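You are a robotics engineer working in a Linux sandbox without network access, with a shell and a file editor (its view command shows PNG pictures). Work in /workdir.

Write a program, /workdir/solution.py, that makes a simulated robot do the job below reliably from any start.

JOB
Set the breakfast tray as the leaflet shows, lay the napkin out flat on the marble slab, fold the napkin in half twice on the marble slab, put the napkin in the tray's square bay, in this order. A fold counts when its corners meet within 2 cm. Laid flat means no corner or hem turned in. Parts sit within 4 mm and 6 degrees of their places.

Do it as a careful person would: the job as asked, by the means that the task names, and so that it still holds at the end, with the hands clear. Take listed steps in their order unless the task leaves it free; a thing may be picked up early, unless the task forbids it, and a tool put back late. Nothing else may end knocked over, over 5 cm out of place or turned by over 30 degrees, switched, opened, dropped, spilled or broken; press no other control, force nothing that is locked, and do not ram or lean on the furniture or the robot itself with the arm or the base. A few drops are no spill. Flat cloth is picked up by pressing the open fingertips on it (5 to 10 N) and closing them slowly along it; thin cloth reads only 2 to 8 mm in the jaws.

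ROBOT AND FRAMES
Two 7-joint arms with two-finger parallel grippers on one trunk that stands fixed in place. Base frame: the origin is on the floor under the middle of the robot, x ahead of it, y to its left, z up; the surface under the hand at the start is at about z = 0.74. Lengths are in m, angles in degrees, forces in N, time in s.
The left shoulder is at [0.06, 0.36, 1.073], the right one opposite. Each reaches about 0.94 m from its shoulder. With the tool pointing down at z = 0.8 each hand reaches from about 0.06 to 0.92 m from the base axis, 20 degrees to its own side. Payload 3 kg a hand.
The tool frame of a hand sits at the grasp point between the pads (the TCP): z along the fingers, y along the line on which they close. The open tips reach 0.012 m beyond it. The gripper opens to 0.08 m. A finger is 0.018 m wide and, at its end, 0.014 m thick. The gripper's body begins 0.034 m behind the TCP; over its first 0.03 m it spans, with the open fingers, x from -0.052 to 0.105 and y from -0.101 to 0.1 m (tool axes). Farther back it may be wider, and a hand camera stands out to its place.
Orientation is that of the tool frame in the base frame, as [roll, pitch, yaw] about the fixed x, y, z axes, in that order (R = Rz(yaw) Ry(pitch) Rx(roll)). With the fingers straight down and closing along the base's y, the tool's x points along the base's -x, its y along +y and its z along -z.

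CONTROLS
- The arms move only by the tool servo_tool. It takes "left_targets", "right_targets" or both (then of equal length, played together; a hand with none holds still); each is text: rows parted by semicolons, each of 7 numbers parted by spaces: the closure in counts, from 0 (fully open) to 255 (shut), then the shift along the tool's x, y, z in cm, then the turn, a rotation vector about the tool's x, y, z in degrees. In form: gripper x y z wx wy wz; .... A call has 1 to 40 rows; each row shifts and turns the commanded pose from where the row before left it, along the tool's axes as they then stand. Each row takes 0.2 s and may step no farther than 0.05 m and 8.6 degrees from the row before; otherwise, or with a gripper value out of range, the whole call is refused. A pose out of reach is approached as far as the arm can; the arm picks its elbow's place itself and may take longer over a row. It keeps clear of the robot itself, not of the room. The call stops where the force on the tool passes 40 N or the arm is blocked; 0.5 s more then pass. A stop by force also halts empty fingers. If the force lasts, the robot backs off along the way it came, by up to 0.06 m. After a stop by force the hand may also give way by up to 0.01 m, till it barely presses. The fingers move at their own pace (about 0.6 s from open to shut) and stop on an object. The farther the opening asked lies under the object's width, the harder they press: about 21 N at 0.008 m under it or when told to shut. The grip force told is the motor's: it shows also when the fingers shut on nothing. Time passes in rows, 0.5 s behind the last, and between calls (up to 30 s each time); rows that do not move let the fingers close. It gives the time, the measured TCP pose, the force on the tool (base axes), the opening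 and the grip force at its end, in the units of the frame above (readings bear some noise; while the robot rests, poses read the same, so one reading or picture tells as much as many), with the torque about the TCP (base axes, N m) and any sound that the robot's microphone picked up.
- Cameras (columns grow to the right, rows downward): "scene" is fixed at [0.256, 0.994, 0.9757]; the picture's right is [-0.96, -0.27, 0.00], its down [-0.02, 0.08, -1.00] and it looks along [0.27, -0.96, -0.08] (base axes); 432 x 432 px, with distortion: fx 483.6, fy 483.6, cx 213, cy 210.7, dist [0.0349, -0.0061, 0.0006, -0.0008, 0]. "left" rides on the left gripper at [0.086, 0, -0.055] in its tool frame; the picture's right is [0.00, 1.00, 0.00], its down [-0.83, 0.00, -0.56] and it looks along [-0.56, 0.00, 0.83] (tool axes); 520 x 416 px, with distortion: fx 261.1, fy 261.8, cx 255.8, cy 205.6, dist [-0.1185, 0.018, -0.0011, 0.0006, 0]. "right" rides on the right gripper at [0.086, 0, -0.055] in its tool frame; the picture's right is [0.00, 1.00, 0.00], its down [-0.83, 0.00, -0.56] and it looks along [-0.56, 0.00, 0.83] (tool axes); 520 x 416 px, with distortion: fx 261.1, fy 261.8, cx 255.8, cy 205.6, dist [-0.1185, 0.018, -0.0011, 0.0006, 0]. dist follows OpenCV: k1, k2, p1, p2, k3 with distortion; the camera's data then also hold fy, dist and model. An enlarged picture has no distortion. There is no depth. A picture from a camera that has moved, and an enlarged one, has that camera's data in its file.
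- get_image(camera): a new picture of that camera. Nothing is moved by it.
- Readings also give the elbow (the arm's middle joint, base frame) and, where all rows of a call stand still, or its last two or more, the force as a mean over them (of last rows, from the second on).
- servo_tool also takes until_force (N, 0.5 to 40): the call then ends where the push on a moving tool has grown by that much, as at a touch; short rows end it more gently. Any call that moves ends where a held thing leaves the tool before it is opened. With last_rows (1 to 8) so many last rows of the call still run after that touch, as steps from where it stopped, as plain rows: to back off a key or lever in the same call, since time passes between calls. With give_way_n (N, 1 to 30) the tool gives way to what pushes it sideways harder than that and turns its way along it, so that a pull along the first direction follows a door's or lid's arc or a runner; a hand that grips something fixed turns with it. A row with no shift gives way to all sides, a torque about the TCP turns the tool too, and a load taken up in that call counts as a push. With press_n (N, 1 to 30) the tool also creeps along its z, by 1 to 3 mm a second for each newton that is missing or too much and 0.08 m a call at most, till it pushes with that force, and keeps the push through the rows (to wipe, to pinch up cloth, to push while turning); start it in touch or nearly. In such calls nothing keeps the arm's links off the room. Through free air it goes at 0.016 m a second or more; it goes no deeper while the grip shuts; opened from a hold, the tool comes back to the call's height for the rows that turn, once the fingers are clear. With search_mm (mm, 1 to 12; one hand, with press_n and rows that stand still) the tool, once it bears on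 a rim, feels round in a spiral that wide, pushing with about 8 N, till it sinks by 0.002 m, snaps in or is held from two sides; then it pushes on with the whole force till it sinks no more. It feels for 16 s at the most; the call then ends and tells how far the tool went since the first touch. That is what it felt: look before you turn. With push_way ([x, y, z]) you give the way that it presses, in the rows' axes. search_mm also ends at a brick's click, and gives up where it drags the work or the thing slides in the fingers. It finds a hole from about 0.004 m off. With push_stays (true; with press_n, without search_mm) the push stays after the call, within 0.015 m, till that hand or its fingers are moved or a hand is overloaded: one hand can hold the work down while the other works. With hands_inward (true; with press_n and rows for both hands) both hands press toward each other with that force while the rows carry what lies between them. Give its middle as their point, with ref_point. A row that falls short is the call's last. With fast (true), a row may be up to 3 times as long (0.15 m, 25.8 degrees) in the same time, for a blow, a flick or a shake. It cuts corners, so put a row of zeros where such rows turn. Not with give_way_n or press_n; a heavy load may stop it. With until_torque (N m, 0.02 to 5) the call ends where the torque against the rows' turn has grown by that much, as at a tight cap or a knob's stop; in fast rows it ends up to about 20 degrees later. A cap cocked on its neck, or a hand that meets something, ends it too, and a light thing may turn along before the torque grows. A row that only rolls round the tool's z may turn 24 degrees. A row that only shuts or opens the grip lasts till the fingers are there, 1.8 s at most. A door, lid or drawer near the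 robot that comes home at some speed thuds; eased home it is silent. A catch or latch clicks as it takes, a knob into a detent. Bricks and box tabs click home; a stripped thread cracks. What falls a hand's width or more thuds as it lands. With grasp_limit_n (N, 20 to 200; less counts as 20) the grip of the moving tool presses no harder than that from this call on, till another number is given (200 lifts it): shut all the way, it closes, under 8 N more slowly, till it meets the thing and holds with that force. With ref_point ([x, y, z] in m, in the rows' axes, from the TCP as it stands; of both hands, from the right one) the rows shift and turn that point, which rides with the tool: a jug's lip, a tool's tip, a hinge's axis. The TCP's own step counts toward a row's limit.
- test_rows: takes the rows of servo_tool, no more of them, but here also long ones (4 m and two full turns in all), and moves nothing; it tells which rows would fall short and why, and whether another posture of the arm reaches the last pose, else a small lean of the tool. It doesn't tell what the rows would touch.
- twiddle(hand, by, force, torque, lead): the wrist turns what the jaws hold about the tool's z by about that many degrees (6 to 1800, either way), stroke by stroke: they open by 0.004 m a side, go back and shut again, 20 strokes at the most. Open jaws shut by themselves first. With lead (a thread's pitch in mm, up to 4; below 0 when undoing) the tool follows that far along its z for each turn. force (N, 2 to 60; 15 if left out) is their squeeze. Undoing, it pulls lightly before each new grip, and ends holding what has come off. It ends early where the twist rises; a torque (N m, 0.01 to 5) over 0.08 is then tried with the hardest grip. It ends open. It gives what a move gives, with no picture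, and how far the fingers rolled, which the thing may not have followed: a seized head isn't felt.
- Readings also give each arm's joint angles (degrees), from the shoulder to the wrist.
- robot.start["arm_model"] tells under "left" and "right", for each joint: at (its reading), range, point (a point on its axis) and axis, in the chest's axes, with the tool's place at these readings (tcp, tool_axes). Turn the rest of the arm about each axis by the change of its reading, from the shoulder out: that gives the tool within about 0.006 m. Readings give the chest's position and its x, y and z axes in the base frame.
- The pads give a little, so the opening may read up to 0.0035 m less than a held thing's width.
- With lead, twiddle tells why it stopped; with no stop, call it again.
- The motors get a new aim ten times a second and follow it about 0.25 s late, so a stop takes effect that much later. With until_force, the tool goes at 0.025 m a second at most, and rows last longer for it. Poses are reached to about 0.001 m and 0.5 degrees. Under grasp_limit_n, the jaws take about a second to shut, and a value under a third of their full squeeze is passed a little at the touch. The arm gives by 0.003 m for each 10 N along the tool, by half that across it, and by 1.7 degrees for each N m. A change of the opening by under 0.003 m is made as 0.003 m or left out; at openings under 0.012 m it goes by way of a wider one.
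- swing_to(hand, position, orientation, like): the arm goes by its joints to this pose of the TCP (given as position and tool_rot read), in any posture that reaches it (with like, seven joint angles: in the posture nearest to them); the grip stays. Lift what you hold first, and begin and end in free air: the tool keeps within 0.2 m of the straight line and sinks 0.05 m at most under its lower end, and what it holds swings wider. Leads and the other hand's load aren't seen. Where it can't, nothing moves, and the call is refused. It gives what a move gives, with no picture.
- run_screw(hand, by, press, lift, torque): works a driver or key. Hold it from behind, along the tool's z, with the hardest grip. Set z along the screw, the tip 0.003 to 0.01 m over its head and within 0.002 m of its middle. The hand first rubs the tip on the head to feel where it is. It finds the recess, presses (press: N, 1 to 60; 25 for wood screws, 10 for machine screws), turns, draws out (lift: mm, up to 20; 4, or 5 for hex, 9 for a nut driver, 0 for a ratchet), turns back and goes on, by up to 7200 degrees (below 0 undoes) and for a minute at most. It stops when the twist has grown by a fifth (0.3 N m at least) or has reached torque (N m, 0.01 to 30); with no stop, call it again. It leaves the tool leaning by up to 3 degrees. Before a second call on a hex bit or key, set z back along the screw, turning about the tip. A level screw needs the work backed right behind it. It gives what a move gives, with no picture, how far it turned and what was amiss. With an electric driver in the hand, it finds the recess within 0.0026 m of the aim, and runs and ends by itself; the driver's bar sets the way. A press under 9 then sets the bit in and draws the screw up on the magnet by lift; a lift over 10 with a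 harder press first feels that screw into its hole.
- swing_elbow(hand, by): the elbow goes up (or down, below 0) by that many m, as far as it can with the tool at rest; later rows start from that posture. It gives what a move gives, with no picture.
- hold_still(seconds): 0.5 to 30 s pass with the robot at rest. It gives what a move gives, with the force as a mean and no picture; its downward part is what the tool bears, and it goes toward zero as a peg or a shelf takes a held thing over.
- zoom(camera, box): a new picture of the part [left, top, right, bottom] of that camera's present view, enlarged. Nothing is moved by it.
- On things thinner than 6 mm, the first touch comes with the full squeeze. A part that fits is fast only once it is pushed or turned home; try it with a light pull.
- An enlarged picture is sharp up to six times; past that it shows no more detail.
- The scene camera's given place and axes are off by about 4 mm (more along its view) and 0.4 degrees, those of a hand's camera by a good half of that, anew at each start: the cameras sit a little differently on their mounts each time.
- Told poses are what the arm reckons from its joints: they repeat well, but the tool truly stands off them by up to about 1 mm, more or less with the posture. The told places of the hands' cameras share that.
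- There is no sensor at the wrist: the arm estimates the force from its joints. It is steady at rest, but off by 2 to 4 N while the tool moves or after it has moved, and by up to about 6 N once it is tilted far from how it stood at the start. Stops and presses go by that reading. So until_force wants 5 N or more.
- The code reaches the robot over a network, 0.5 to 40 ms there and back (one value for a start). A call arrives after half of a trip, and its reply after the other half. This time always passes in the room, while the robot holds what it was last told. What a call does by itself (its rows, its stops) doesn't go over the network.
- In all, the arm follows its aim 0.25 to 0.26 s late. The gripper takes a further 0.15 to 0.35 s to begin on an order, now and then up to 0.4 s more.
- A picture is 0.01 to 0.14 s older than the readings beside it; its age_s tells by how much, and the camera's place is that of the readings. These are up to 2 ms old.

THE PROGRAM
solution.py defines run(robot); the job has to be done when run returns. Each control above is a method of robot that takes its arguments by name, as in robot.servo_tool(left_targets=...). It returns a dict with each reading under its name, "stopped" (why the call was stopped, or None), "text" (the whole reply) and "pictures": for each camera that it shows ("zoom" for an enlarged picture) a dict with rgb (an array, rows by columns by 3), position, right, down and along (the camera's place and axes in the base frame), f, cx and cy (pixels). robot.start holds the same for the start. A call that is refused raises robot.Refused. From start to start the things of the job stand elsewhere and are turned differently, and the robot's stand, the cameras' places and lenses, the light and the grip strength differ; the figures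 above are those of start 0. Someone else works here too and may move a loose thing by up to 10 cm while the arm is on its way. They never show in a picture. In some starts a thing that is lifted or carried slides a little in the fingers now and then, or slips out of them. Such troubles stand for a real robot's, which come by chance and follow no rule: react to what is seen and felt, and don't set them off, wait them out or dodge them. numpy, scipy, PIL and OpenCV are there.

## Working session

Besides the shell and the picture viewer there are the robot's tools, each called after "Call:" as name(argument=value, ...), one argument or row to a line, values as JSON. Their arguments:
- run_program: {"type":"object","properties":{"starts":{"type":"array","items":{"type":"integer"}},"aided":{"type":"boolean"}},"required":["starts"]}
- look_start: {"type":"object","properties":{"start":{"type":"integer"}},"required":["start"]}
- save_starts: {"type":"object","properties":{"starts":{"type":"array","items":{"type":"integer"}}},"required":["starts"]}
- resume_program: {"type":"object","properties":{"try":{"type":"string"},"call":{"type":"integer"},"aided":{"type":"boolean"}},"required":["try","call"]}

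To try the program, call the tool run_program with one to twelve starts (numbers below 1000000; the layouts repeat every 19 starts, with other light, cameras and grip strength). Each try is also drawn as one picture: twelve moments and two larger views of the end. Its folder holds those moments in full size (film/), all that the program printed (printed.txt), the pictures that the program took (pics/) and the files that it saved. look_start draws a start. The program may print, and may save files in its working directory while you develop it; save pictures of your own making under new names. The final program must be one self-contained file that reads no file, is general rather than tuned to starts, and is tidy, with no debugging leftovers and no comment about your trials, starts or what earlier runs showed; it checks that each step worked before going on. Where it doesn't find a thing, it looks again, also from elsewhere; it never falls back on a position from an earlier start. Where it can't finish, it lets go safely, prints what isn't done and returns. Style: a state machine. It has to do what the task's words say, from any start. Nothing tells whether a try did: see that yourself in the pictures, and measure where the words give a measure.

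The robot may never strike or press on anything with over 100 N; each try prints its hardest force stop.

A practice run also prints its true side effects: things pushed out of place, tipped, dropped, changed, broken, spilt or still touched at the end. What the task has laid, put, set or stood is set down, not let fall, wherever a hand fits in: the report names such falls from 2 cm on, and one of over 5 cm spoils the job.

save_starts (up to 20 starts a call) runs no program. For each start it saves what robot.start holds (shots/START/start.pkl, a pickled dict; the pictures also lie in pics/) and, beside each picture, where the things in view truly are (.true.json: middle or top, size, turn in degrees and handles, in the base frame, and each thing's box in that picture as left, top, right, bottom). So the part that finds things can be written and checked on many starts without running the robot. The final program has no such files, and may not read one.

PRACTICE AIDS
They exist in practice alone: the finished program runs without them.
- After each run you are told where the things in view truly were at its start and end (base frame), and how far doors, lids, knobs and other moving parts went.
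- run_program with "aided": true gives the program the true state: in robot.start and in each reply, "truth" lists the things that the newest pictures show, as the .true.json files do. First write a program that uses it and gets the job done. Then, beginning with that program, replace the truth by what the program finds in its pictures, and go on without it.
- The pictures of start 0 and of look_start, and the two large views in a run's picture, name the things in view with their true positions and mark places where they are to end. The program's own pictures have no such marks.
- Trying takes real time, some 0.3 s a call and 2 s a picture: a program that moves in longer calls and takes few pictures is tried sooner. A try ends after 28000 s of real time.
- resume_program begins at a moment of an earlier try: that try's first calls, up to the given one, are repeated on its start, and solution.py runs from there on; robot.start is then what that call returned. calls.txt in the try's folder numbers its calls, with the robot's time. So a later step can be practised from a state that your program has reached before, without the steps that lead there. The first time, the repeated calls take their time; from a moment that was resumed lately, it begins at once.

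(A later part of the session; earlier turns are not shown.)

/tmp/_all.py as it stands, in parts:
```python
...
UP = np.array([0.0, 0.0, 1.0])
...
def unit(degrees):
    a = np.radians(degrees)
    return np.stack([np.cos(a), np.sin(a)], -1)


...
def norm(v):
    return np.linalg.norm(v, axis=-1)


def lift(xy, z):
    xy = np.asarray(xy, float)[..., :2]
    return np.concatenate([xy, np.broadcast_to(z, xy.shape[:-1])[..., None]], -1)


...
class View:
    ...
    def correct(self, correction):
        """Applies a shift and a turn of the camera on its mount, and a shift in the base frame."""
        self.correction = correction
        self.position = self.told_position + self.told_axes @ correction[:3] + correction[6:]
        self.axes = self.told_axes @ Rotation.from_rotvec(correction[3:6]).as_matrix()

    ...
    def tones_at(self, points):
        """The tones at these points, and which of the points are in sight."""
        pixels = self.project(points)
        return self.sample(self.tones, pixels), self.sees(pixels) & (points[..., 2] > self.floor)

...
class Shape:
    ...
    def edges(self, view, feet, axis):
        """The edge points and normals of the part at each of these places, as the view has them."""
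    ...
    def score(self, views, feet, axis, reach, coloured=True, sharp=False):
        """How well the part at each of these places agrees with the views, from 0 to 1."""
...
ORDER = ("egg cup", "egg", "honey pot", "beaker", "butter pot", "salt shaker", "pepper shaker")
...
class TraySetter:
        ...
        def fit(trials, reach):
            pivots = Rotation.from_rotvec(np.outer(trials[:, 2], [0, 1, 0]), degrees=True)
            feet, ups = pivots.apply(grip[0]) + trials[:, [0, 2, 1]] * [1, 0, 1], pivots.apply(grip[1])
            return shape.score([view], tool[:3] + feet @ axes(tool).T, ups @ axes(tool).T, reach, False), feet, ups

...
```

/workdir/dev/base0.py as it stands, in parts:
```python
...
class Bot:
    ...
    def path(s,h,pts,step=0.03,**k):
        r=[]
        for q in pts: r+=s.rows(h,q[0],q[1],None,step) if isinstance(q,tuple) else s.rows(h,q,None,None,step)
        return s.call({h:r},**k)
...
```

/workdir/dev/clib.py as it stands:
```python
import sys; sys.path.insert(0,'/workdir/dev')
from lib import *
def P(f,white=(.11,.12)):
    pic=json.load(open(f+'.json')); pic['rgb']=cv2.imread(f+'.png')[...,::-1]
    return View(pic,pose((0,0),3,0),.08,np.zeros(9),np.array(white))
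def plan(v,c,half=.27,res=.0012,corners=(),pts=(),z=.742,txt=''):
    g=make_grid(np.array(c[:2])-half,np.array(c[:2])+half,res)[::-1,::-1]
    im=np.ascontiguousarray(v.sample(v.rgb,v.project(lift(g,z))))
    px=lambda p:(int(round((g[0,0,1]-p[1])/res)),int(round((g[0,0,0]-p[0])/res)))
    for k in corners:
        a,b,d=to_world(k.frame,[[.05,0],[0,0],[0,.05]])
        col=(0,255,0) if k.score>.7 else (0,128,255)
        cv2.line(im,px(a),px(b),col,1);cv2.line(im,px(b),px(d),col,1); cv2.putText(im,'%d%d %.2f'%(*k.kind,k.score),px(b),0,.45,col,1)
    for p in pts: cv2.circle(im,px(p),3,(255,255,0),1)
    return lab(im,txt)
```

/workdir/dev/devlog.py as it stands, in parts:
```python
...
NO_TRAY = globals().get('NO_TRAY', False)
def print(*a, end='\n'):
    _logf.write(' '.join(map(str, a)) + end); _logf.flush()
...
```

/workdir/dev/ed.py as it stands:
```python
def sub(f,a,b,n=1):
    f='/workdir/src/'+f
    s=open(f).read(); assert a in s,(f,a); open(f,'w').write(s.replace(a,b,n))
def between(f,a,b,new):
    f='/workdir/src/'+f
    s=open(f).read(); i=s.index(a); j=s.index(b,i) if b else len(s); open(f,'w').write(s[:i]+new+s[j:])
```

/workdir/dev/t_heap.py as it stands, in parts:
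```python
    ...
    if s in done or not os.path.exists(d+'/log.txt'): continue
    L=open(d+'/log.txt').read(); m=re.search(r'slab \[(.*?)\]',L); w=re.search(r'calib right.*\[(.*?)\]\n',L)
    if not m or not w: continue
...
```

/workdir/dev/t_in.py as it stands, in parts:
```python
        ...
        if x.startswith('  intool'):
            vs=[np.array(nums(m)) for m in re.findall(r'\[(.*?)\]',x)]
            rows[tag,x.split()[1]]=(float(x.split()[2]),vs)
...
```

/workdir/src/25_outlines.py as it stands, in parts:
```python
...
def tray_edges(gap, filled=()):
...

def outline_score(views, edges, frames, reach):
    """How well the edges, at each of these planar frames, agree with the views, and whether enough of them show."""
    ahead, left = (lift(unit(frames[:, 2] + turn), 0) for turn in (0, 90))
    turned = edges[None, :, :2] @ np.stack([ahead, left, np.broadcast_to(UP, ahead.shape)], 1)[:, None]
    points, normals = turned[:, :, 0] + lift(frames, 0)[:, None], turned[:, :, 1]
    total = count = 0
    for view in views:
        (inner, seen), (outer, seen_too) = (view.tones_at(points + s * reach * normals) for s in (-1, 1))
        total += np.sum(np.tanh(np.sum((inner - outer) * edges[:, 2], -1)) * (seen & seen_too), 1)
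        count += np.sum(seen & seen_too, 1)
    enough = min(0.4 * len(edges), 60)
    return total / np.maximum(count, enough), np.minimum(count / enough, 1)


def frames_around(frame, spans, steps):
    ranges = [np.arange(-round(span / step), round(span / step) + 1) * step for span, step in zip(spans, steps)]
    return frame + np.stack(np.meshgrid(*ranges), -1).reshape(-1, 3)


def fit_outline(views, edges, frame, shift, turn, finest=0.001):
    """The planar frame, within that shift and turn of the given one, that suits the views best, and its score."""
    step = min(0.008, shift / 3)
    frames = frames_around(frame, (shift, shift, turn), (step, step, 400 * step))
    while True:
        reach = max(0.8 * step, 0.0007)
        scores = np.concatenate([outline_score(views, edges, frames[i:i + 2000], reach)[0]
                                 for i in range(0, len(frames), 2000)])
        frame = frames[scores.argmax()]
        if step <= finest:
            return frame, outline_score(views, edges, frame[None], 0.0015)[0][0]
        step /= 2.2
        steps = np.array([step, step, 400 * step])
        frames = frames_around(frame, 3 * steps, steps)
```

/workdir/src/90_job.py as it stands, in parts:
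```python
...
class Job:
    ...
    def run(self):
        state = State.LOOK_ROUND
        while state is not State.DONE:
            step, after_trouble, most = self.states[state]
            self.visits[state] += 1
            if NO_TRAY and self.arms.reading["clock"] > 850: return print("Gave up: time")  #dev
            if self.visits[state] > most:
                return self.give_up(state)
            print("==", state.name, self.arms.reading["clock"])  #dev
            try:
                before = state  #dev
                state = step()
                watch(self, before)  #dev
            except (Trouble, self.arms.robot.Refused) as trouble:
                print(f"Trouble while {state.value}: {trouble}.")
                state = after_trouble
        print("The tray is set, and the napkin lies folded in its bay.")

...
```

```bash
cd /workdir; grep -n -A12 "== LAST_CHECK" runs/059_start300/log.txt | head -40; ls runs/059_start300/pics | tail -5; head -c 600 runs/059_start300/calls.txt; cat src/30_parts.py | sed -n 1,140p
```

```text
466:== LAST_CHECK 1157.0
467-  tray [ 0.4777 -0.3077  0.6085] 0.54 1.0
468-  tray [ 0.4764 -0.3075  0.5484] 0.69 1.0
469-  confirm egg cup [-8.6  11.45  0.  ] 0.54
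470-  confirm egg [-1.35  2.95  0.  ] 0.56
471-  confirm honey pot [-12.3  -10.05   0.  ] 0.44
472-  confirm beaker [14.2   9.25  0.  ] 0.42
473-  confirm butter pot [-12.65  10.7    0.  ] 0.58
474-  confirm salt shaker [-5.05 -2.    0.  ] 0.56
475-  confirm pepper shaker [-9.45  1.05  0.  ] 0.61
476-  tray [ 0.4782 -0.3079  0.4732] 0.68 1.0
477-  confirm egg cup [  1.8 -13.4   0. ] 0.57
478-  confirm honey pot [-6.55 -4.8   0.  ] 0.37
991_right.png
996_left.json
996_left.png
999_left.json
999_left.png
1 2.7 s servo_tool
2 5.8 s servo_tool
3 5.8 s get_image
4 8.2 s servo_tool
5 8.2 s get_image
6 8.9 s test_rows
7 10.8 s servo_tool
8 10.8 s get_image
9 10.8 s test_rows
10 14.8 s servo_tool
11 14.8 s get_image
12 14.8 s test_rows
13 18.7 s servo_tool
14 19.5 s swing_elbow
15 19.5 s get_image
16 19.6 s test_rows
17 24.3 s servo_tool
18 24.3 s get_image
19 25.4 s test_rows
20 31.8 s servo_tool
21 31.8 s test_rows
22 37.5 s servo_tool
23 37.6 s get_image
24 37.6 s test_rows
25 41.5 s servo_tool
26 41.5 s get_image
27 41.6 s test_rows
28 45.5 s servo_tool
29 46.3 s swing_elbow
30 46.3 s get_image
# ---------------------------------------------------------------- finding the round parts

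Find = collections.namedtuple("Find", "foot axis score")


class Shape:
    """A round part: its profile (radius, height), rims and ring of holes in mm, and its colour against the marble."""

    CORE = 0.85

    def __init__(self, profile, rims, tint, tint_spread, holes=0.0):
        self.profile, self.rims = np.array(profile) / 1000, np.reshape(rims, (-1, 2)) / 1000
        self.radius, self.height = self.profile.max(0)
        self.holes = holes / 1000
        self.tint, self.tint_spread = np.array(tint), np.array(tint_spread)
        self.skin = np.concatenate([lift(r * unit(np.arange(0, 360, 5)), z) for r, z in self.profile])
        self.outlines = np.array([self._outline(slant) for slant in range(0, 181, 2)])

    def radius_at(self, height):
        return np.interp(height, self.profile[:, 1], self.profile[:, 0])

    def body(self, foot, axis):
        """The points of the part's skin as it stands at that foot, along that axis."""
        across = np.cross(axis, [0.6, 0.8, 0.3])
        across /= norm(across)
        return foot + self.skin[::3] @ np.array([across, np.cross(axis, across), axis])

    def _outline(self, slant):
        """Points and outward normals of the edges that show from this far off the part's axis."""
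        s, c = np.sin(np.radians(slant)), np.cos(np.radians(slant))
        plane = np.array([[0, 1, 0], [-c, 0, s]])
        offsets = self.skin - [0, 0, self.height / 2]
        flat = offsets @ plane.T / (0.13 - offsets @ [s, 0, c])[:, None]
        first = cv2.convexHull(flat.astype(np.float32), returnPoints=False)[:, 0]
        second = np.roll(first, -1)
        middle = (self.skin[first] + self.skin[second]) / 2
        on_skin = norm(middle[:, :2]) < self.radius_at(middle[:, 2]) + 0.001
        run = np.append(0, np.cumsum(norm(flat[second] - flat[first]) * on_skin + 1e-12))
        at = np.interp(np.linspace(0, run[-1], 48, endpoint=False) + run[-1] / 96, run, np.arange(len(run)))
        a, b, share = first[at.astype(int)], second[at.astype(int)], (at % 1)[:, None]
        points = [self.skin[a] + share * (self.skin[b] - self.skin[a])]
        normals = [unit(bearing(flat[b] - flat[a]) - 90) @ plane]
        for r, z in self.rims:
            outward = lift(unit(np.arange(0, 360, 20)), 0.0)
            points.append(r * outward + [0, 0, z])
            normals.append(outward)
        return np.concatenate(points), np.concatenate(normals)

    def edges(self, view, feet, axis):
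        """The edge points and normals of the part at each of these places, as the view has them."""
        sight = view.position - feet - axis * self.height / 2
        rise = np.sum(sight * axis, -1, keepdims=True)
        toward = sight - rise * axis + 1e-9
        slant = np.degrees(np.arctan2(norm(toward), rise[:, 0]))
        toward /= norm(toward)[:, None]
        frames = np.stack([toward, np.cross(axis, toward), np.broadcast_to(axis, toward.shape)], 1)
        table = self.outlines[np.round(slant / 2).astype(int)] @ frames[:, None]
        return table[:, 0] + feet[:, None], table[:, 1]

    def colour_match(self, view, points, normals, feet, axis):
        """How well the colours within the outline suit the part, from 0 to 1."""
        core = (feet + axis * self.height * self.CORE)[:, None]
        inside, seen = view.tones_at(core + (points[:, :48:4] - core) * np.tile([0.3, 0.6, 0.85], 4)[:, None])
        around = view.tones_at(points[:, :48:4] + 0.006 * normals[:, :48:4])[0]
        tone = np.sum(inside * seen[..., None], 1) / np.maximum(seen.sum(1), 1)[:, None]
        tone[:, 2] -= np.median(around[..., 2], 1)
        return 1 / (1 + (norm((tone - self.tint) / self.tint_spread) / 2.2) ** 4)

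    def score(self, views, feet, axis, reach, coloured=True, sharp=False):
        """How well the part at each of these places agrees with the views, from 0 to 1."""
        total, weight = np.zeros(len(feet)), np.zeros(len(feet))
        for view in views:
            points, normals = self.edges(view, feet, axis)
            contrast, seen = view.contrast(points, normals, reach, sharp)
            if coloured:
                contrast, seen = contrast[:, :48], seen[:, :48]
            share = np.mean(contrast * seen, 1)
            total += share * self.colour_match(view, points, normals, feet, axis) if coloured else share
            weight += seen.mean(1)
        return total / np.maximum(weight, 0.7)

    def likely(self, views, places, rise, most):
        """The places over which some view shows about the part's colour, at that height."""
        misfit = np.full(len(places), np.inf)
        ring, core = lift(unit(np.arange(0, 360, 90)), 0.0), (places + UP * rise)[:, None]
        for view in views:
            inside, seen = view.tones_at(core + ring * self.radius * 0.6)
            around = view.tones_at(core + ring * (self.radius + 0.012))[0]
            tone = inside.mean(1) - np.median(around, 1) * [0, 0, 1]
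            off = norm((tone - self.tint) / self.tint_spread)
            misfit = np.minimum(misfit, np.where(seen.all(1), off, np.inf))
        return places[np.argsort(misfit)[:most]]

    def refine(self, views, foot, axis=UP, steps=(0.001, 0.0004, 0.00015)):
        """The place near this one, on the same level, at which the edges fit best."""
        for step in steps:
            feet = foot + lift(make_grid((-3, -3), (3, 3), 1).reshape(-1, 2) * step, 0.0)
            foot = feet[self.score(views, feet, axis, max(0.0007, 1.5 * step), coloured=False).argmax()]
        return foot

    def hole_match(self, view, feet):
        """How plainly the six dark holes show in the top of the upright part at each place, from 0 to 1."""
        rings = lift(self.holes * np.array([1, 0.4, 1.5])[:, None, None] * unit(np.arange(0, 360, 10)), self.height)
        shade = view.tones_at(feet[:, None, None] + rings)[0][..., 2].reshape(-1, 3, 6, 6)
        plain = np.concatenate([np.roll(shade[:, 0], 3, 2), shade[:, 1], shade[:, 2]], 1)
        depth = np.max(np.sort(plain, 1)[:, 1] - np.sort(shade[:, 0], 1)[:, -2], 1)
        return np.tanh(np.maximum(depth, 0) / 0.08)

    def find_close(self, view, foot):
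        """Where a close view shows the upright part, within a centimetre of this place, and how well."""
        feet = foot + lift(make_grid((-0.01, -0.01), (0.01, 0.01), 0.0008).reshape(-1, 2), 0.0)
        if self.holes:
            scores = self.hole_match(view, feet)
            if scores.max() > 0.65:
                return feet[scores.argmax()], scores.max()
        foot = self.refine([view], feet[self.score([view], feet, UP, 0.0015, coloured=False).argmax()])
        return foot, self.score([view], foot[None], UP, 0.0012, coloured=False)[0]

    def find(self, views, places):
        """The foot and axis of the upright part at the best of these places, and its score."""
        feet = self.likely(views, places, self.height * self.CORE, 1200)
        foot = self.refine(views, feet[self.score(views, feet, UP, 0.003, sharp=True).argmax()])
        return Find(foot, UP, self.score(views, foot[None], UP, 0.002, sharp=True)[0])

    def rated(self, views, foot, axis):
        """The part at this one place, with a score that does not mind a patterned ground but wants a closed outline."""
        total, weight = 0.0, 0.0
        for view in views:
            points, normals = self.edges(view, foot[None], axis)
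            contrast, seen = (values[0, :48] for values in view.contrast(points, normals, 0.002))
            if seen.mean() > 0.6:
                weakest = ndimage.uniform_filter1d(np.where(seen, contrast, 0.6), 9, mode="wrap").min()
                total += (contrast[seen].mean() + weakest) / 2 * self.colour_match(view, points, normals, foot[None], axis)[0]
                weight += 1
        return Find(foot, axis, total / max(weight, 2))


class Fallen(Shape):
    """The same part on its side, where its flank may show another colour.
```

```bash
cd /workdir; cat > /tmp/e1.py <<'E'
import sys; sys.path.insert(0,'/workdir/dev')
from ed import *
sub('90_job.py','''            if NO_TRAY and self.arms.reading["clock"] > 850: return print("Gave up: time")  #dev''','''            if self.arms.reading["clock"] > (850 if NO_TRAY else DEV_CAP): return print("Gave up: time")  #dev''')
between('25_outlines.py','def outline_score','def frames_around','''def outline_score(views, edges, frames, reach):
    """How well the edges, at each of these planar frames, agree with the views, and whether enough of them show."""
    forward, left = (lift(unit(frames[:, 2] + turn), 0) for turn in (0, 90))
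    placed = edges[None, :, :2] @ np.stack([forward, left, np.broadcast_to(UP, forward.shape)], 1)[:, None]
    points, normals = placed[:, :, 0] + lift(frames, 0)[:, None], placed[:, :, 1]
    total = count = 0
    for view in views:
        (inner, seen), (outer, seen_too) = (view.tones_at(points + s * reach * normals) for s in (-1, 1))
        total += np.sum(np.tanh(np.sum((inner - outer) * edges[:, 2], -1)) * (seen & seen_too), 1)
        count += np.sum(seen & seen_too, 1)
    enough = min(0.4 * len(edges), 60)
    return total / np.maximum(count, enough), np.minimum(count / enough, 1)


''')
between('25_outlines.py','def fit_outline',None,'''def fit_outline(views, edges, frame, shift, turn, finest=0.001, rivals=0):
    """The planar frame, within that shift and turn of the given one, that suits the views best, and its score.

    So many rivals of the best rough fit are looked into as well, the first of them the given frame.
    """

    def ranked(frames, step):
        scores = [outline_score(views, edges, frames[i:i + 2000], max(0.8 * step, 0.0007))[0] for i in range(0, len(frames), 2000)]
        return frames[np.argsort(-np.concatenate(scores), kind="stable")]

    def refined(guess, step):
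        while step > finest:
            step /= 2.2
            steps = np.array([step, step, 400 * step])
            guess = ranked(frames_around(guess, 3 * steps, steps), step)[0]
        return guess, outline_score(views, edges, guess[None], 0.0015)[0][0]

    rough = min(0.008, shift / 3)
    frames = ranked(frames_around(frame, (shift, shift, turn), (rough, rough, 400 * rough)), rough)
    guesses = [frames[0], frame]
    while len(guesses) <= rivals:
        frames = frames[norm(frames[:, :2] - frames[0, :2]) > 0.025]
        guesses.append(frames[0])
    return max((refined(guess, rough) for guess in guesses[:rivals + 1]), key=lambda fit: fit[1])
''')
E
python3 /tmp/e1.py; sed -i 's/^NO_TRAY = globals.*/&\nDEV_CAP = globals().get("DEV_CAP", 1600)/' dev/devlog.py; python3 dev/build.py; cat dev/lib.py
cat > dev/t_tray3.py <<'E'
import sys; sys.path.insert(0,'/workdir/dev')
from clib import *
import re,glob,time
for d in sorted(glob.glob('/workdir/runs/059_*')):
    L=open(d+'/log.txt').read().split('\n')
    i=[k for k,l in enumerate(L) if l.startswith('== LAST_CHECK')]
    if not i: continue
    i=i[0]; t=float(L[i].split()[-1])
    prev=[l for l in L[:i] if l.startswith('  tray')][-1]
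    tray=np.array([float(x) for x in re.findall(r'\[(.*?)\]',prev)[0].split()])
    cal=[l for l in L if l.startswith('calib right')][-1]
    j=L.index(cal); a=re.findall(r'\[(.*?)\]',' '.join(L[j:j+2]),re.S)
    corr,white=[np.array([float(x) for x in s.split()]) for s in a[:2]]
    n=[int(l.split()[0]) for l in open(d+'/calls.txt') if 'get_image' in l and float(l.split()[1])>t+.05][0]
    f=glob.glob(d+'/pics/*%03d_right.json'%n)
    f=[x for x in f if int(x.split('/')[-1].split('_')[0])==n][0][:-5]
    v=P(f,white); v.correct(corr)
    e=tray_edges(0.008,ORDER)
    out=[]
    for off in ([0,0,0],[.05,.03,5],[-.06,.02,-8]):
        t0=time.time(); fr,s=fit_outline([v],e,tray+off,.11,15,.0002,5); out.append((np.round((fr-tray)*[1000,1000,1],1),round(s,2),round(time.time()-t0,1)))
    fr,s=fit_outline([v],e,tray,.11,15,.0002,0)
    print(d[-3:],'old',np.round((fr-tray)*[1000,1000,1],1),round(s,2),'new',*out)
E
python3 dev/t_tray3.py
```

```text
2699 lines
import sys,pickle,glob,os,json,time
import numpy as np, cv2
sys.path.insert(0,'/workdir/dev')
from mont import mont
np.set_printoptions(precision=4, suppress=True, linewidth=200)
def source(upto='9'):
    g={}
    src='\n\n'.join(open(f).read() for f in sorted(glob.glob('/workdir/src/*.py')) if os.path.basename(f)<upto+'~')
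    open('/tmp/_all.py','w').write(src)
    exec(compile(src,'/tmp/_all.py','exec'),g)
    return g
G=source()
globals().update({k:v for k,v in G.items() if not k.startswith('__')})
def V(d,n,cw=None):
    if not d.startswith('/'): d='/workdir/runs/'+d
    x=pickle.load(open(f'{d}/{n}.pkl','rb'))
    if cw is None: cw=x.get('cw',(np.zeros(9),np.array([.11,.12])))
    return View(x['pic'],x['tool'],x['opening'],*cw)
NM={'blue coffee beaker':'beaker','small honey pot':'honey pot','yellow egg cup':'egg cup','boiled egg':'egg','salt shaker':'salt shaker','pepper shaker':'pepper shaker','green butter pot':'butter pot','wooden egg rest':'egg rest'}
def up(im): return np.ascontiguousarray(im[::-1,::-1])
def lab(im,t):
    im=np.ascontiguousarray(im); cv2.putText(im,str(t),(5,20),0,.6,(0,255,0),2); return im
300 old [ 36.8 114.3  11.7] 0.03 new (array([  0.7, 104.8,   3.9]), np.float64(0.06), 0.2) (array([114.4, 147.5,  -8.7]), np.float64(0.08), 0.2) (array([ 17.7, 134.4, -19.8]), np.float64(0.14), 0.2)Traceback (most recent call last):
  File "/workdir/dev/t_tray3.py", line 16, in <module>
    f=[x for x in f if int(x.split('/')[-1].split('_')[0])==n][0][:-5]
      ~~~~~~~~~~~~~~~~~~~~~~~~~~~~~~~~~~~~~~~~~~~~~~~~~~~~~~~~^^^
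IndexError: list index out of range
```

```bash
cd /workdir; d=runs/059_start300; awk '$2>1150 && $2<1175' $d/calls.txt; ls $d/pics | grep json | sort -n | awk -F_ '$1>780 && $1<900' | head -30; cat $d/pics/991_right.json | head -c 700
```

```text
702 1155.5 s servo_tool
703 1157.0 s swing_elbow
704 1157.0 s zoom
705 1157.2 s test_rows
706 1159.1 s servo_tool
707 1159.1 s get_image
708 1159.3 s test_rows
709 1161.4 s servo_tool
710 1161.4 s get_image
711 1161.6 s test_rows
712 1164.9 s servo_tool
713 1164.9 s get_image
714 1165.0 s test_rows
715 1169.8 s servo_tool
716 1169.8 s get_image
717 1170.0 s test_rows
718 1173.9 s servo_tool
719 1173.9 s test_rows
783_left.json
786_left.json
790_left.json
794_left.json
798_left.json
804_right.json
808_right.json
811_right.json
815_right.json
818_right.json
822_right.json
830_right.json
835_right.json
843_right.json
850_right.json
853_right.json
857_right.json
862_left.json
865_left.json
868_left.json
871_left.json
874_left.json
877_left.json
881_left.json
888_right.json
893_right.json
897_right.json
{"position": [0.6117, -0.3838, 0.9659], "right": [-0.9401, 0.3409, 0.0012], "down": [0.3206, 0.8829, 0.343], "along": [0.1159, 0.3228, -0.9393], "f": 261.1, "cx": 255.8, "cy": 205.6, "fy": 261.8, "dist": [-0.1185, 0.018, -0.0011, 0.0006, 0], "model": "radial", "age_s": 0.053}
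```

```bash
cd /workdir; d=runs/059_start300; ls $d/pics | grep json | sort -n | tr '\n' ' '; wc -l $d/calls.txt; grep -c "get_image\|zoom" $d/calls.txt;  grep "get_image\|zoom" $d/calls.txt | awk '{printf "%s ",$1}'
```

```text
000_left.json 000_right.json 000_scene.json 004_right.json 006_right.json 009_right.json 013_right.json 018_right.json 022_right.json 029_left.json 032_left.json 037_left.json 041_left.json 044_left.json 048_left.json 051_left.json 055_left.json 059_left.json 062_left.json 067_left.json 072_left.json 077_left.json 082_left.json 095_right.json 099_right.json 104_right.json 113_right.json 120_left.json 123_left.json 128_left.json 141_right.json 144_right.json 147_right.json 153_left.json 157_left.json 160_left.json 163_left.json 167_left.json 170_left.json 174_left.json 181_right.json 184_right.json 188_right.json 194_left.json 198_left.json 202_left.json 206_left.json 207_scene.json 213_left.json 219_left.json 224_scene.json 233_right.json 236_right.json 240_right.json 249_right.json 255_left.json 257_left.json 263_left.json 274_right.json 277_right.json 281_right.json 289_right.json 296_left.json 298_left.json 302_left.json 314_right.json 317_right.json 321_right.json 330_right.json 336_left.json 338_left.json 342_left.json 354_right.json 357_right.json 362_right.json 371_right.json 375_right.json 380_right.json 385_right.json 393_right.json 399_left.json 401_left.json 405_left.json 417_right.json 422_right.json 427_right.json 433_right.json 436_right.json 439_right.json 442_right.json 445_right.json 448_right.json 449_zoom.json 462_left.json 469_scene.json 470_zoom.json 477_zoom.json 483_zoom.json 495_zoom.json 500_zoom.json 506_zoom.json 508_zoom.json 509_zoom.json 510_left.json 511_zoom.json 515_zoom.json 517_zoom.json 521_zoom.json 526_zoom.json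 533_zoom.json 537_zoom.json 553_zoom.json 559_zoom.json 570_zoom.json 575_zoom.json 581_zoom.json 584_zoom.json 585_zoom.json 586_zoom.json 589_zoom.json 592_zoom.json 593_left.json 594_right.json 597_zoom.json 598_left.json 599_right.json 602_zoom.json 608_zoom.json 615_zoom.json 620_zoom.json 632_zoom.json 638_zoom.json 644_zoom.json 647_zoom.json 648_zoom.json 649_zoom.json 667_zoom.json 670_zoom.json 683_zoom.json 689_zoom.json 695_zoom.json 697_zoom.json 698_zoom.json 699_zoom.json 702_zoom.json 705_zoom.json 706_left.json 707_right.json 710_zoom.json 711_left.json 712_right.json 715_zoom.json 722_zoom.json 729_zoom.json 732_zoom.json 735_right.json 740_zoom.json 742_zoom.json 743_zoom.json 745_zoom.json 747_zoom.json 749_zoom.json 751_zoom.json 754_zoom.json 759_zoom.json 762_right.json 765_right.json 768_right.json 771_right.json 776_left.json 779_left.json 783_left.json 786_left.json 790_left.json 794_left.json 798_left.json 804_right.json 808_right.json 811_right.json 815_right.json 818_right.json 822_right.json 830_right.json 835_right.json 843_right.json 850_right.json 853_right.json 857_right.json 862_left.json 865_left.json 868_left.json 871_left.json 874_left.json 877_left.json 881_left.json 888_right.json 893_right.json 897_right.json 902_right.json 907_right.json 912_right.json 916_right.json 923_right.json 926_right.json 931_left.json 935_left.json 938_left.json 941_left.json 944_left.json 947_left.json 951_left.json 957_right.json 960_right.json 963_right.json 967_right.json 969_right.json 974_right.json 978_right.json 985_right.json 988_right.json 991_right.json 996_left.json 999_left.json 1002_left.json 1005_left.json 1008_left.json 1011_left.json 1015_left.json 1021_right.json 1024_right.json 1027_right.json 1032_right.json 1036_right.json 1040_right.json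 1044_right.json 1051_right.json 1054_right.json 1059_left.json 1062_left.json 1066_left.json 1069_left.json 1073_left.json 1077_left.json 1081_left.json 1087_right.json 1090_right.json 1094_right.json 1099_right.json 1102_right.json 1107_right.json 1111_right.json 1118_right.json 1121_right.json 1124_right.json 1130_left.json 1133_left.json 1136_left.json 1139_left.json 1143_left.json 1147_left.json 1151_left.json 1157_right.json 1161_right.json 1165_right.json 1170_right.json 1175_right.json 1180_right.json 1184_right.json 1191_right.json 1194_right.json 1197_right.json 1203_left.json 1206_left.json 1210_left.json 1214_left.json 1217_left.json 1220_left.json 1224_left.json 1229_right.json 1232_right.json 1235_right.json 1240_right.json 1245_right.json 1249_right.json 1253_right.json 1260_right.json 1263_right.json 1266_right.json 1271_left.json 1274_left.json 1277_left.json 1280_left.json 1284_left.json 1288_left.json 1292_left.json 1298_right.json 1301_right.json 1304_right.json 1309_right.json 1313_right.json 1317_right.json 1321_right.json 1328_right.json 1331_right.json 1336_left.json 1339_left.json 1342_left.json 1345_left.json 1348_left.json 1351_left.json 1355_left.json 1361_right.json 1364_right.json 1367_right.json 1372_right.json 1374_right.json 1379_right.json 1383_right.json 1390_right.json 1393_right.json 1396_right.json 1401_left.json 1404_left.json 1407_left.json 1410_left.json 1413_left.json 1416_left.json 1420_left.json 1426_right.json 1429_right.json 1432_right.json 1436_right.json 1439_right.json 1445_right.json 1449_right.json 1456_right.json 1459_right.json 1462_right.json 1467_left.json 1471_left.json 1475_left.json 1479_left.json 1482_left.json 1485_left.json 1489_left.json 1495_right.json 1498_right.json 1501_right.json 1505_right.json 1508_right.json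 1512_right.json 1516_right.json 1524_right.json 1527_right.json 1532_left.json 1535_left.json 1539_left.json 1542_left.json 1546_left.json 1550_left.json 1554_left.json 1560_right.json 1563_right.json 1566_right.json 1570_right.json 1574_right.json 1579_right.json 1583_right.json 1590_right.json 1593_right.json 1596_right.json 1602_left.json 1605_left.json 1608_left.json 1611_left.json 1614_left.json 1617_left.json 1621_left.json 1627_right.json 1630_right.json 1633_right.json 1637_right.json 1642_right.json 1647_right.json 1651_right.json 1658_right.json 1661_right.json 1664_right.json 1669_left.json 1673_left.json 1677_left.json 1681_left.json 1686_left.json 1689_left.json 1693_left.json 1699_right.json 1702_right.json 1705_right.json 1709_right.json 1712_right.json 1717_right.json 1721_right.json 1662 runs/059_start300/calls.txt
399
3 5 8 11 15 18 23 26 30 33 36 39 42 45 48 51 55 59 63 67 77 81 85 93 99 102 106 117 120 123 128 131 134 137 140 143 147 153 156 159 164 167 171 175 176 182 187 192 200 203 207 215 221 223 228 238 241 245 253 259 261 265 276 279 283 291 297 299 303 314 317 322 330 334 339 343 351 357 359 363 374 379 383 389 392 395 398 401 404 405 417 424 425 432 438 449 454 460 462 463 464 465 468 470 474 479 486 489 505 510 521 526 532 534 535 536 539 542 543 544 547 548 549 552 558 565 569 581 587 593 595 596 597 615 618 630 636 642 644 645 646 649 652 653 654 657 658 659 662 668 675 678 681 686 688 689 691 693 695 697 700 704 707 710 713 716 721 724 728 731 735 739 743 749 752 755 759 762 766 774 779 786 793 796 800 805 808 811 814 817 820 824 831 835 839 844 849 854 858 865 868 873 876 879 882 885 888 892 898 901 904 908 910 914 918 925 928 931 936 939 942 945 948 951 955 961 964 967 971 975 979 983 990 993 998 1001 1005 1008 1012 1016 1020 1026 1029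 1033 1037 1040 1045 1049 1056 1059 1062 1068 1071 1074 1077 1081 1085 1089 1095 1099 1103 1107 1112 1117 1121 1128 1131 1134 1140 1143 1147 1151 1154 1157 1161 1166 1169 1172 1176 1181 1185 1189 1196 1199 1202 1207 1210 1213 1216 1220 1224 1228 1234 1237 1240 1244 1248 1252 1256 1263 1266 1271 1274 1277 1280 1283 1286 1290 1296 1299 1302 1306 1308 1313 1317 1324 1327 1330 1335 1338 1341 1344 1347 1350 1354 1360 1363 1366 1370 1373 1378 1382 1389 1392 1395 1400 1404 1408 1412 1415 1418 1422 1428 1431 1434 1438 1441 1445 1449 1456 1459 1464 1467 1471 1474 1478 1482 1486 1492 1495 1498 1502 1506 1511 1515 1522 1525 1528 1533 1536 1539 1542 1545 1548 1552 1558 1561 1564 1568 1573 1578 1582 1589 1592 1595 1600 1604 1608 1612 1616 1619 1623 1629 1632 1635 1639 1642 1647 1651 
```

```bash
cd /workdir; cat >> dev/clib.py <<'E'
def pic_after(d,t,kind='get_image'):
    calls=[l.split() for l in open(d+'/calls.txt') if 'get_image' in l or 'zoom' in l]
    files=sorted([f for f in glob.glob(d+'/pics/*.json') if not f.split('/')[-1].startswith('000') and 'true' not in f],key=lambda f:int(f.split('/')[-1].split('_')[0]))
    return [f[:-5] for c,f in zip(calls,files) if c[3]==kind and float(c[1])>t+.05]
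E
python3 - <<'E'
s=open('/workdir/dev/t_tray3.py').read()
a=s.index("    n=[int"); b=s.index("    v=P(")
s=s[:a]+"    f=pic_after(d,t)[0]\n"+s[b:]
s=s.replace("round(s,2),round(time.time()-t0,1)","float(round(s,2)),round(time.time()-t0,1)")
open('/workdir/dev/t_tray3.py','w').write(s)
E
python3 dev/t_tray3.py
```

```text
300 old [-60.8  -0.6   0.1] 0.54 new (array([ 0. , -0.2,  0. ]), 0.75, 0.2) (array([-0. , -0.4, -0.1]), 0.75, 0.2) (array([-0. , -0.2, -0. ]), 0.75, 0.2)
301 old [-59.6  -0.3   0. ] 0.53 new (array([0. , 0.2, 0. ]), 0.7, 0.2) (array([ 0. ,  0.2, -0. ]), 0.7, 0.2) (array([ 0. ,  0.2, -0.1]), 0.7, 0.2)
302 old [-56.9  -0.2  -0.1] 0.58 new (array([ 0. , -0.2, -0.1]), 0.72, 0.2) (array([ 0.1, -0. , -0.1]), 0.72, 0.2) (array([-0. , -0. , -0.1]), 0.72, 0.2)
303 old [ 0.2  0.  -0.1] 0.73 new (array([ 0.2,  0. , -0.1]), 0.73, 0.2) (array([0.2, 0.1, 0.1]), 0.73, 0.2) (array([0.2, 0. , 0.1]), 0.73, 0.2)
304 old [-41.4  -0.2   0.4] 0.58 new (array([ 0.3, -0.2,  0.1]), 0.76, 0.2) (array([ 0.4, -0.2,  0.1]), 0.76, 0.2) (array([ 0.4, -0. ,  0.1]), 0.76, 0.2)
305 old [-53.4   0.    0. ] 0.56 new (array([0. , 0.2, 0.1]), 0.77, 0.2) (array([-0.1, -0. ,  0.1]), 0.77, 0.2) (array([-0. ,  0.1,  0.1]), 0.77, 0.2)
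306 old [-59.   -0.8  -0.2] 0.56 new (array([ 0. , -0.4, -0.1]), 0.75, 0.2) (array([ 0.2, -0.4, -0. ]), 0.75, 0.2) (array([ 0. , -0.4, -0.1]), 0.75, 0.2)
308 old [ 0.2 -0.2  0. ] 0.71 new (array([ 0.2, -0.2,  0. ]), 0.71, 0.2) (array([ 0. , -0.2, -0. ]), 0.71, 0.2) (array([ 0. , -0.2, -0. ]), 0.71, 0.2)
309 old [-36.7   0.    0. ] 0.6 new (array([-0.2,  0.2, -0. ]), 0.72, 0.2) (array([-0. , -0. , -0.1]), 0.73, 0.2) (array([-0.2,  0.1, -0. ]), 0.72, 0.2)
310 old [-58.6  -0.8   0. ] 0.58 new (array([ 0. , -0.2,  0.1]), 0.72, 0.2) (array([-0.1, -0.3, -0. ]), 0.72, 0.2) (array([-0. , -0.2,  0. ]), 0.72, 0.2)
311 old [-38.   -0.6   0.1] 0.58 new (array([ 0. , -0.2,  0. ]), 0.76, 0.2) (array([ 0.2, -0.2,  0.1]), 0.76, 0.2) (array([ 0.2, -0.2, -0. ]), 0.76, 0.2)
```

```bash
cd /workdir; grep -n -B12 -A22 "tray is not where" runs/059_start307/log.txt | cut -c1-170 | head -90; cat dev/inhand.py | head -40; cat dev/t_inhand.py; sed -n 1,134p src/55_fallen.py
```

```text
210-  hover salt shaker [0.413  0.4141 0.74  ] [-0.4 -1.2  0. ] 1.0
211-  down salt shaker [-0.15  0.4   0.  ] 0.76
212-  grip 0.0293 24.9
213-  in hand salt shaker [ 0.  -0.6  0.9] 0.51 0.51
214-  lower [-1.7036 -0.2071  0.2012 -0.3996  0.2655  0.171 ] [-0.6  0.2  0.8] stopped in row 7 (left hand): the force on the tool changed by as much as was asked; the co
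215-  elbow left [10.8, -29.8, -37.3, 143.2, -19.3, 62.8, -13.1] 678.1 -> [-18.9, -24.0, -10.0, 143.8, -4.1, 60.1, -25.5] 679.5 [-0.2 -0.2  0.9 -0.  -0.1 -0. ]
216-  plan right salt shaker -0.24 [ 0.5054 -0.1509  0.784  45.     -0.      0.    ] [  0.6545  -0.2861   0.791  -15.      -0.       0.    ] False
217-  hover salt shaker [ 0.5042 -0.1513  0.74  ] [-1.2 -0.4  0. ] 0.98
218-  down salt shaker [0.2  0.35 0.  ] 0.61
219-  grip 0.0291 25.2
220-  in hand salt shaker [ 4.8   3.6  18.45] 0.61 0.36
221-  tray [ 0.5955 -0.3502  0.1256] 0.11 1.0
222:Trouble while seating a part: the tray is not where it was.
223-== FREE_PART 693.9
224-Trouble while putting a held part aside: the right hand was stopped on its way (stopped in row 4 (right hand): the held thing left the tool; the commanded pose is now
225-== FREE_PART 695.5
226-== CHECK_TRAY 695.5
227-  tray [ 0.6054 -0.4091  0.1824] 0.74 1.0
228-  tray [ 0.6049 -0.4098  0.2575] 0.87 1.0
229-  confirm egg cup [0.5  0.95 0.  ] 0.52
230-  confirm egg [-0.55  0.95  0.  ] 0.74
231-  confirm honey pot [-2.5 -1.3  0. ] 0.58
232-  confirm beaker [ 0.55 -0.15  0.  ] 0.54
233-  confirm butter pot [-0.25  0.4   0.  ] 0.87
234-  tray [ 0.6047 -0.41    0.2575] 0.77 1.0
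235-  confirm egg cup [ 9.2  10.25  0.  ] 0.58
236-  tray [ 0.6049 -0.4098  0.2725] 0.78 1.0
237-  confirm egg cup [0.55 1.05 0.  ] 0.56
238-== FIND_PARTS 710.0
239-  survey pepper shaker [0.4968 0.4204 0.74  ] 0.52
240-  survey egg rest [0.5591 0.3702 0.74  ] 0.41
241-  survey salt shaker [0.9591 0.0012 0.74  ] 0.11
242-  elbow left [-20.4, -6.9, 25.4, 154.8, -1.5, 30.3, -103.7] 734.7 -> [-20.4, -6.9, 25.4, 154.8, -1.5, 30.3, -103.7] 735.5 [-0.4 -0.   0.8  0.1 -0.2 -0. ]
243-  elbow left [-11.5, 0.4, 44.9, 128.7, 0.2, 57.2, 3.1] 739.2 -> [-11.5, 0.4, 44.9, 128.7, 0.2, 57.2, 3.1] 740.1 [ 0.  -0.   0.9 -0.2 -0.   0.1]
244-  survey pepper shaker [0.4968 0.42   0.74  ] 0.5
import sys; sys.path.insert(0,'/workdir/dev')
from clib import *
import re
def cases(runs,fold):
    for d in sorted(x for a in runs for x in glob.glob('/workdir/runs/%s*'%a)):
        try: L=open(d+'/log.txt').read().split('\n')
        except OSError: continue
        for i,l in enumerate(L):
            if l.startswith('== FOLD '):
                blk=[]
                for x in L[i+1:]:
                    if x.startswith('=='): break
                    blk.append(x)
                T={}
                for x in blk:
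                    m=re.match(r'NAP (\S+) (\[\[.*\]\])',x)
                    if m: T.setdefault(m[1],np.array(eval(m[2])))
                if 'FOLD%d'%fold not in T: continue
                vs=[x.split()[0] for x in blk if re.match(r'  v\d+',x)]
                files={}
                for v in vs:
                    f=glob.glob(f'{d}/{v}_*.pkl')
                    if f: files.setdefault(f[0].split('_')[-1][:-4],[]).append(os.path.basename(f[0])[:-4])
                yield d,T,files,blk
if __name__=='__main__':
    ims=[]
    for d,T,files,blk in cases(sys.argv[4:],int(sys.argv[3])):
        for tag in sys.argv[2].split(','):
            v=V(d,files[tag][tag=='shut']); im=np.ascontiguousarray(v.rgb.copy())
            if tag!='shut': im=cv2.resize(im[130:,100:420],None,fx=1.6,fy=1.6,interpolation=cv2.INTER_CUBIC)
            for p in v.project(T[tag]):
                if tag!='shut': p=(p-[100,130])*1.6
                cv2.circle(im,tuple(int(x) for x in p),3,(0,255,255),-1)
            ims.append(lab(cv2.resize(im,(512,456)),d[-12:]+tag))
    mont(ims,int(sys.argv[1]),'/workdir/view/a.png')
import sys,re; sys.path.insert(0,'/workdir/dev')
from lib import *
G['print']=lambda *a:None
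R=[]
for p in sorted(glob.glob('/workdir/runs/011_start*/held*.pkl')+glob.glob('/workdir/runs/011_start*/seat*.pkl')):
    d,nm=os.path.dirname(p),os.path.basename(p)[:-4]; name=nm.split('_')[1]; k=int(nm[4:7])
    if not glob.glob(f'{d}/down{k-1}*'): continue
    v=V(d,nm); sh=SHAPES[name]; tool=v.tool; A=axes(tool)
    foot=-UP*GRIP_HEIGHT[name]@A; axis=UP@A
    best=np.zeros(3)
    for step in (0.002,0.001,0.0005,0.0002):
        tr=frames_around(best,3*np.array([step,step,1500*step]),(step,step,1500*step))
        pv=Rotation.from_rotvec(np.outer(tr[:,2],[0,1,0]),degrees=True)
        feet=pv.apply(foot)+np.outer(tr[:,0],[1,0,0])+np.outer(tr[:,1],[0,0,1]); ups=pv.apply(axis)
        sc=sh.score([v],tool[:3]+feet@A.T,ups@A.T,max(step,0.0005),False)
        i=np.argmax(sc-15*norm(tr[:,:2])-0.004*np.abs(tr[:,2])); best=tr[i]
    s0=sh.score([v],(tool[:3]+foot@A.T)[None],UP,0.0005,False)[0]
    R.append((name,d[-2:],nm[:7],(best*[1000,1000,1]).round(1),((feet[i]-foot)*1000).round(1),round(s0,2),round(sc[i],2)))
for r in sorted(R,key=lambda r:r[:3]): print(*r)
# ---------------------------------------------------------------- standing up what has fallen over

FLANK_GRIP = {"egg cup": 0.039, "egg": 0.032, "honey pot": 0.035, "beaker": 0.05, "butter pot": 0.022,
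              "salt shaker": 0.042, "pepper shaker": 0.042}


class Righter:
    """Stands a fallen part up: the hand takes it leaning one way and sets it down leaning the other.

    Where there is no room or reach for that, the part is first laid down at a better place.
    """

    def __init__(self, setter):
        self.setter, self.cell, self.arms, self.room = setter, setter.cell, setter.arms, setter.room

    def hands_for(self, place):
        return sorted(HANDS, key=lambda hand: abs(norm(place[:2] - SHOULDER[hand]) - 0.45))

    def inspect(self, name):
        """Finds from close views of all its sides whether the part stands, or how it lies."""
        setter = self.setter
        foot, axis = self.room.parts[name]
        middle, views = foot + axis * SHAPES[name].height / 2, []
        hand = self.hands_for(middle)[0]
        easy = bearing(middle[:2] - SHOULDER[hand]) - 45 * SIDE[hand]
        self.room.chart()
        for yaw in sorted(easy + wrap(bearing(axis) + np.arange(0, 360, 90) - easy)):
            view = self.cell.view(hand, middle, 0.22, yaw, 35)
            views += [view] if view else []
        n = next(COUNT); [keep(f"ly{n}_{name}_{i}", view) for i, view in enumerate(views)]  #dev
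        places = setter.places(name)
        places = places[np.argsort(norm(places[:, :2] - middle[:2]))[:600]]
        foot, axis, score = setter.best_guess(name, views, places)
        truth(self.arms.robot, name)  #dev
        if score < 0.38:
            setter.not_at[name].append(middle)
            raise Trouble(f"the {name} is not where it seemed to be")
        if axis[2] < 0.8:
            foot, axis = FALLEN[name].right_way_round(views, foot, axis)
            axis[2] = max(axis[2], -0.05)
        self.room.parts[name] = (foot, axis / norm(axis))

    def worth(self, hand, p, skin):
        """How much room and ease the hand has at this pose, or None where it has none."""
        strain = arm_strain(hand, p)
        clearance = self.room.clearance(p, skin) if wrist_allows(hand, p) and strain < 1 else 0
        return np.log(clearance / 0.022) / 2 - 1.2 * strain if clearance else None

    def ranked(self, hand, poses, opening):
        skin = hand_points(opening)
        rated = [(self.worth(hand, p, skin), p) for p in poses]
        return [p for _, p in sorted((item for item in rated if item[0] is not None), key=lambda item: -item[0])]

    @staticmethod
    def flank_pose(name, foot, axis, yaw, pitch):
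        p = pose(foot, 0, yaw, pitch)
        p[:3] = foot + axis * FLANK_GRIP[name] - 0.005 * axes(p)[:, 2]
        return p

    def free_spots(self, hand, name):
        """Places on the bare table within easy reach of the hand, those with the most room first."""
        room = self.room
        spots = to_world(room.slab, make_grid((-0.17, -0.18), (0.2, 0.4), 0.04)).reshape(-1, 2)
        free = ndimage.distance_transform_edt(room.relief[0.003] <= TABLE + 0.001)[room.cells(spots)] * room.CELL
        cost = 3 * np.maximum(0.11 - free, 0) + np.abs(norm(spots - SHOULDER[hand]) - 0.52)
        return [lift(spots[i], TABLE) for i in np.argsort(cost) if free[i] > SHAPES[name].radius + 0.02][:14]

    def plans(self, hand, name, foot, axis, upright):
        """The pairs of poses with which the hand can take the part and put it down, upright or lying well."""
        room, opening = self.room, 2 * SHAPES[name].radius + 0.014
        room.chart(without=[name, "napkin"])
        stances = ((0, 55), (0, 50), (0, 45), (180, -25), (180, -20)) if upright else itertools.product((0, 180), (0, 20, -20, 40))
        takes = self.ranked(hand, [self.flank_pose(name, foot, axis, bearing(axis) + turn + lap, pitch)
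                                   for turn, pitch in stances for lap in (0, -360, 360)], opening)
        room.chart(without=[name])
        spots = self.free_spots(hand, name)
        for take in takes:
            grip = self.setter.grip_at(take, foot, axis)
            if upright:
                puts = [self.setter.upright_at(pose(spot, 0, yaw), grip, spot) for spot in spots for yaw in range(-210, 211, 30)]
            else:
                puts = self.good_lies(hand, name, grip, [spot for spot in spots if norm(spot - take[:3]) > 0.05])
            for put in self.ranked(hand, puts, opening)[:4]:
                yield take, put

    def good_lies(self, hand, name, grip, spots):
        """The poses that lay the held part level where the hand will have room to lean over its top."""
        skin, radius, poses = hand_points(2 * SHAPES[name].radius + 0.014), SHAPES[name].radius, []
        for spot, turn in itertools.product(spots, (150, 120, 90)):
            heading = bearing(spot[:2] - SHOULDER[hand]) - SIDE[hand] * turn
            axis = lift(unit(heading), 0)
            foot = spot + UP * radius - axis * FLANK_GRIP[name]
            if (self.worth(hand, self.flank_pose(name, foot, axis, heading, 55), skin) or -9) > -0.9:
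                back = grip[1][0] > 0
                p = pose(spot, 0, heading + 180 * back * SIDE[hand], np.degrees(np.arctan(grip[1][2] / grip[1][0])))
                poses.append(shifted(p, *(foot - p[:3] - axes(p) @ grip[0])))
        return poses

    def plan(self, name):
        foot, axis = self.room.parts[name]
        for upright, hand in itertools.product((True, False), self.hands_for(foot)):
            for take, put in list(itertools.islice(self.plans(hand, name, foot, axis, upright), 16)):
                self.cell.park(OTHER[hand])
                path = [shifted(take, dz=0.1), take, shifted(take, dz=0.06), shifted(put, dz=0.06), put]
                if self.arms.reaches({hand: path}):
                    print("  righting", hand, upright, take, put)  #dev
                    return hand, take, put, upright
        raise Trouble(f"no hand can get at the fallen {name}")

    def right(self, name):
        """Stands the part up, or lays it where that can be done."""
        arms, setter = self.arms, self.setter
        self.inspect(name)
        if self.room.parts[name][1][2] > 0.8:
            return setter.doubted.discard(name)
        hand, take, put, upright = self.plan(name)
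        self.room.chart()
        arms.set_opening(hand, 2 * SHAPES[name].radius + 0.014)
        if not self.cell.travel(hand, shifted(take, dz=SHAPES[name].radius + 0.03)):
            raise Trouble(f"the {hand} hand has no way to the {name}")
        if arms.move(hand, take, step=0.006, settle=1, until_force=8) and arms.aim[hand][2] > take[2] + 0.005:
            raise Trouble(f"the fingers met something on their way down to the {name}")
        keep(f"flank{next(COUNT)}_{name}", arms.look(hand))  #dev
        grip = setter.close_on(hand, name, *self.room.parts[name])
        foot, axis = put[:3] + axes(put) @ grip[0], axes(put) @ grip[1]
        if upright:
            setter.put_on_table(hand, name, grip, put, lift(foot, TABLE))
            setter.doubted.discard(name)
        else:
            setter.carry(hand, name, grip, shifted(put, dz=0.012))
            setter.lower(hand, put)
            setter.let_go(hand, name)
            self.room.parts[name] = (foot, axis)
        truth(arms.robot, name)  #dev
```

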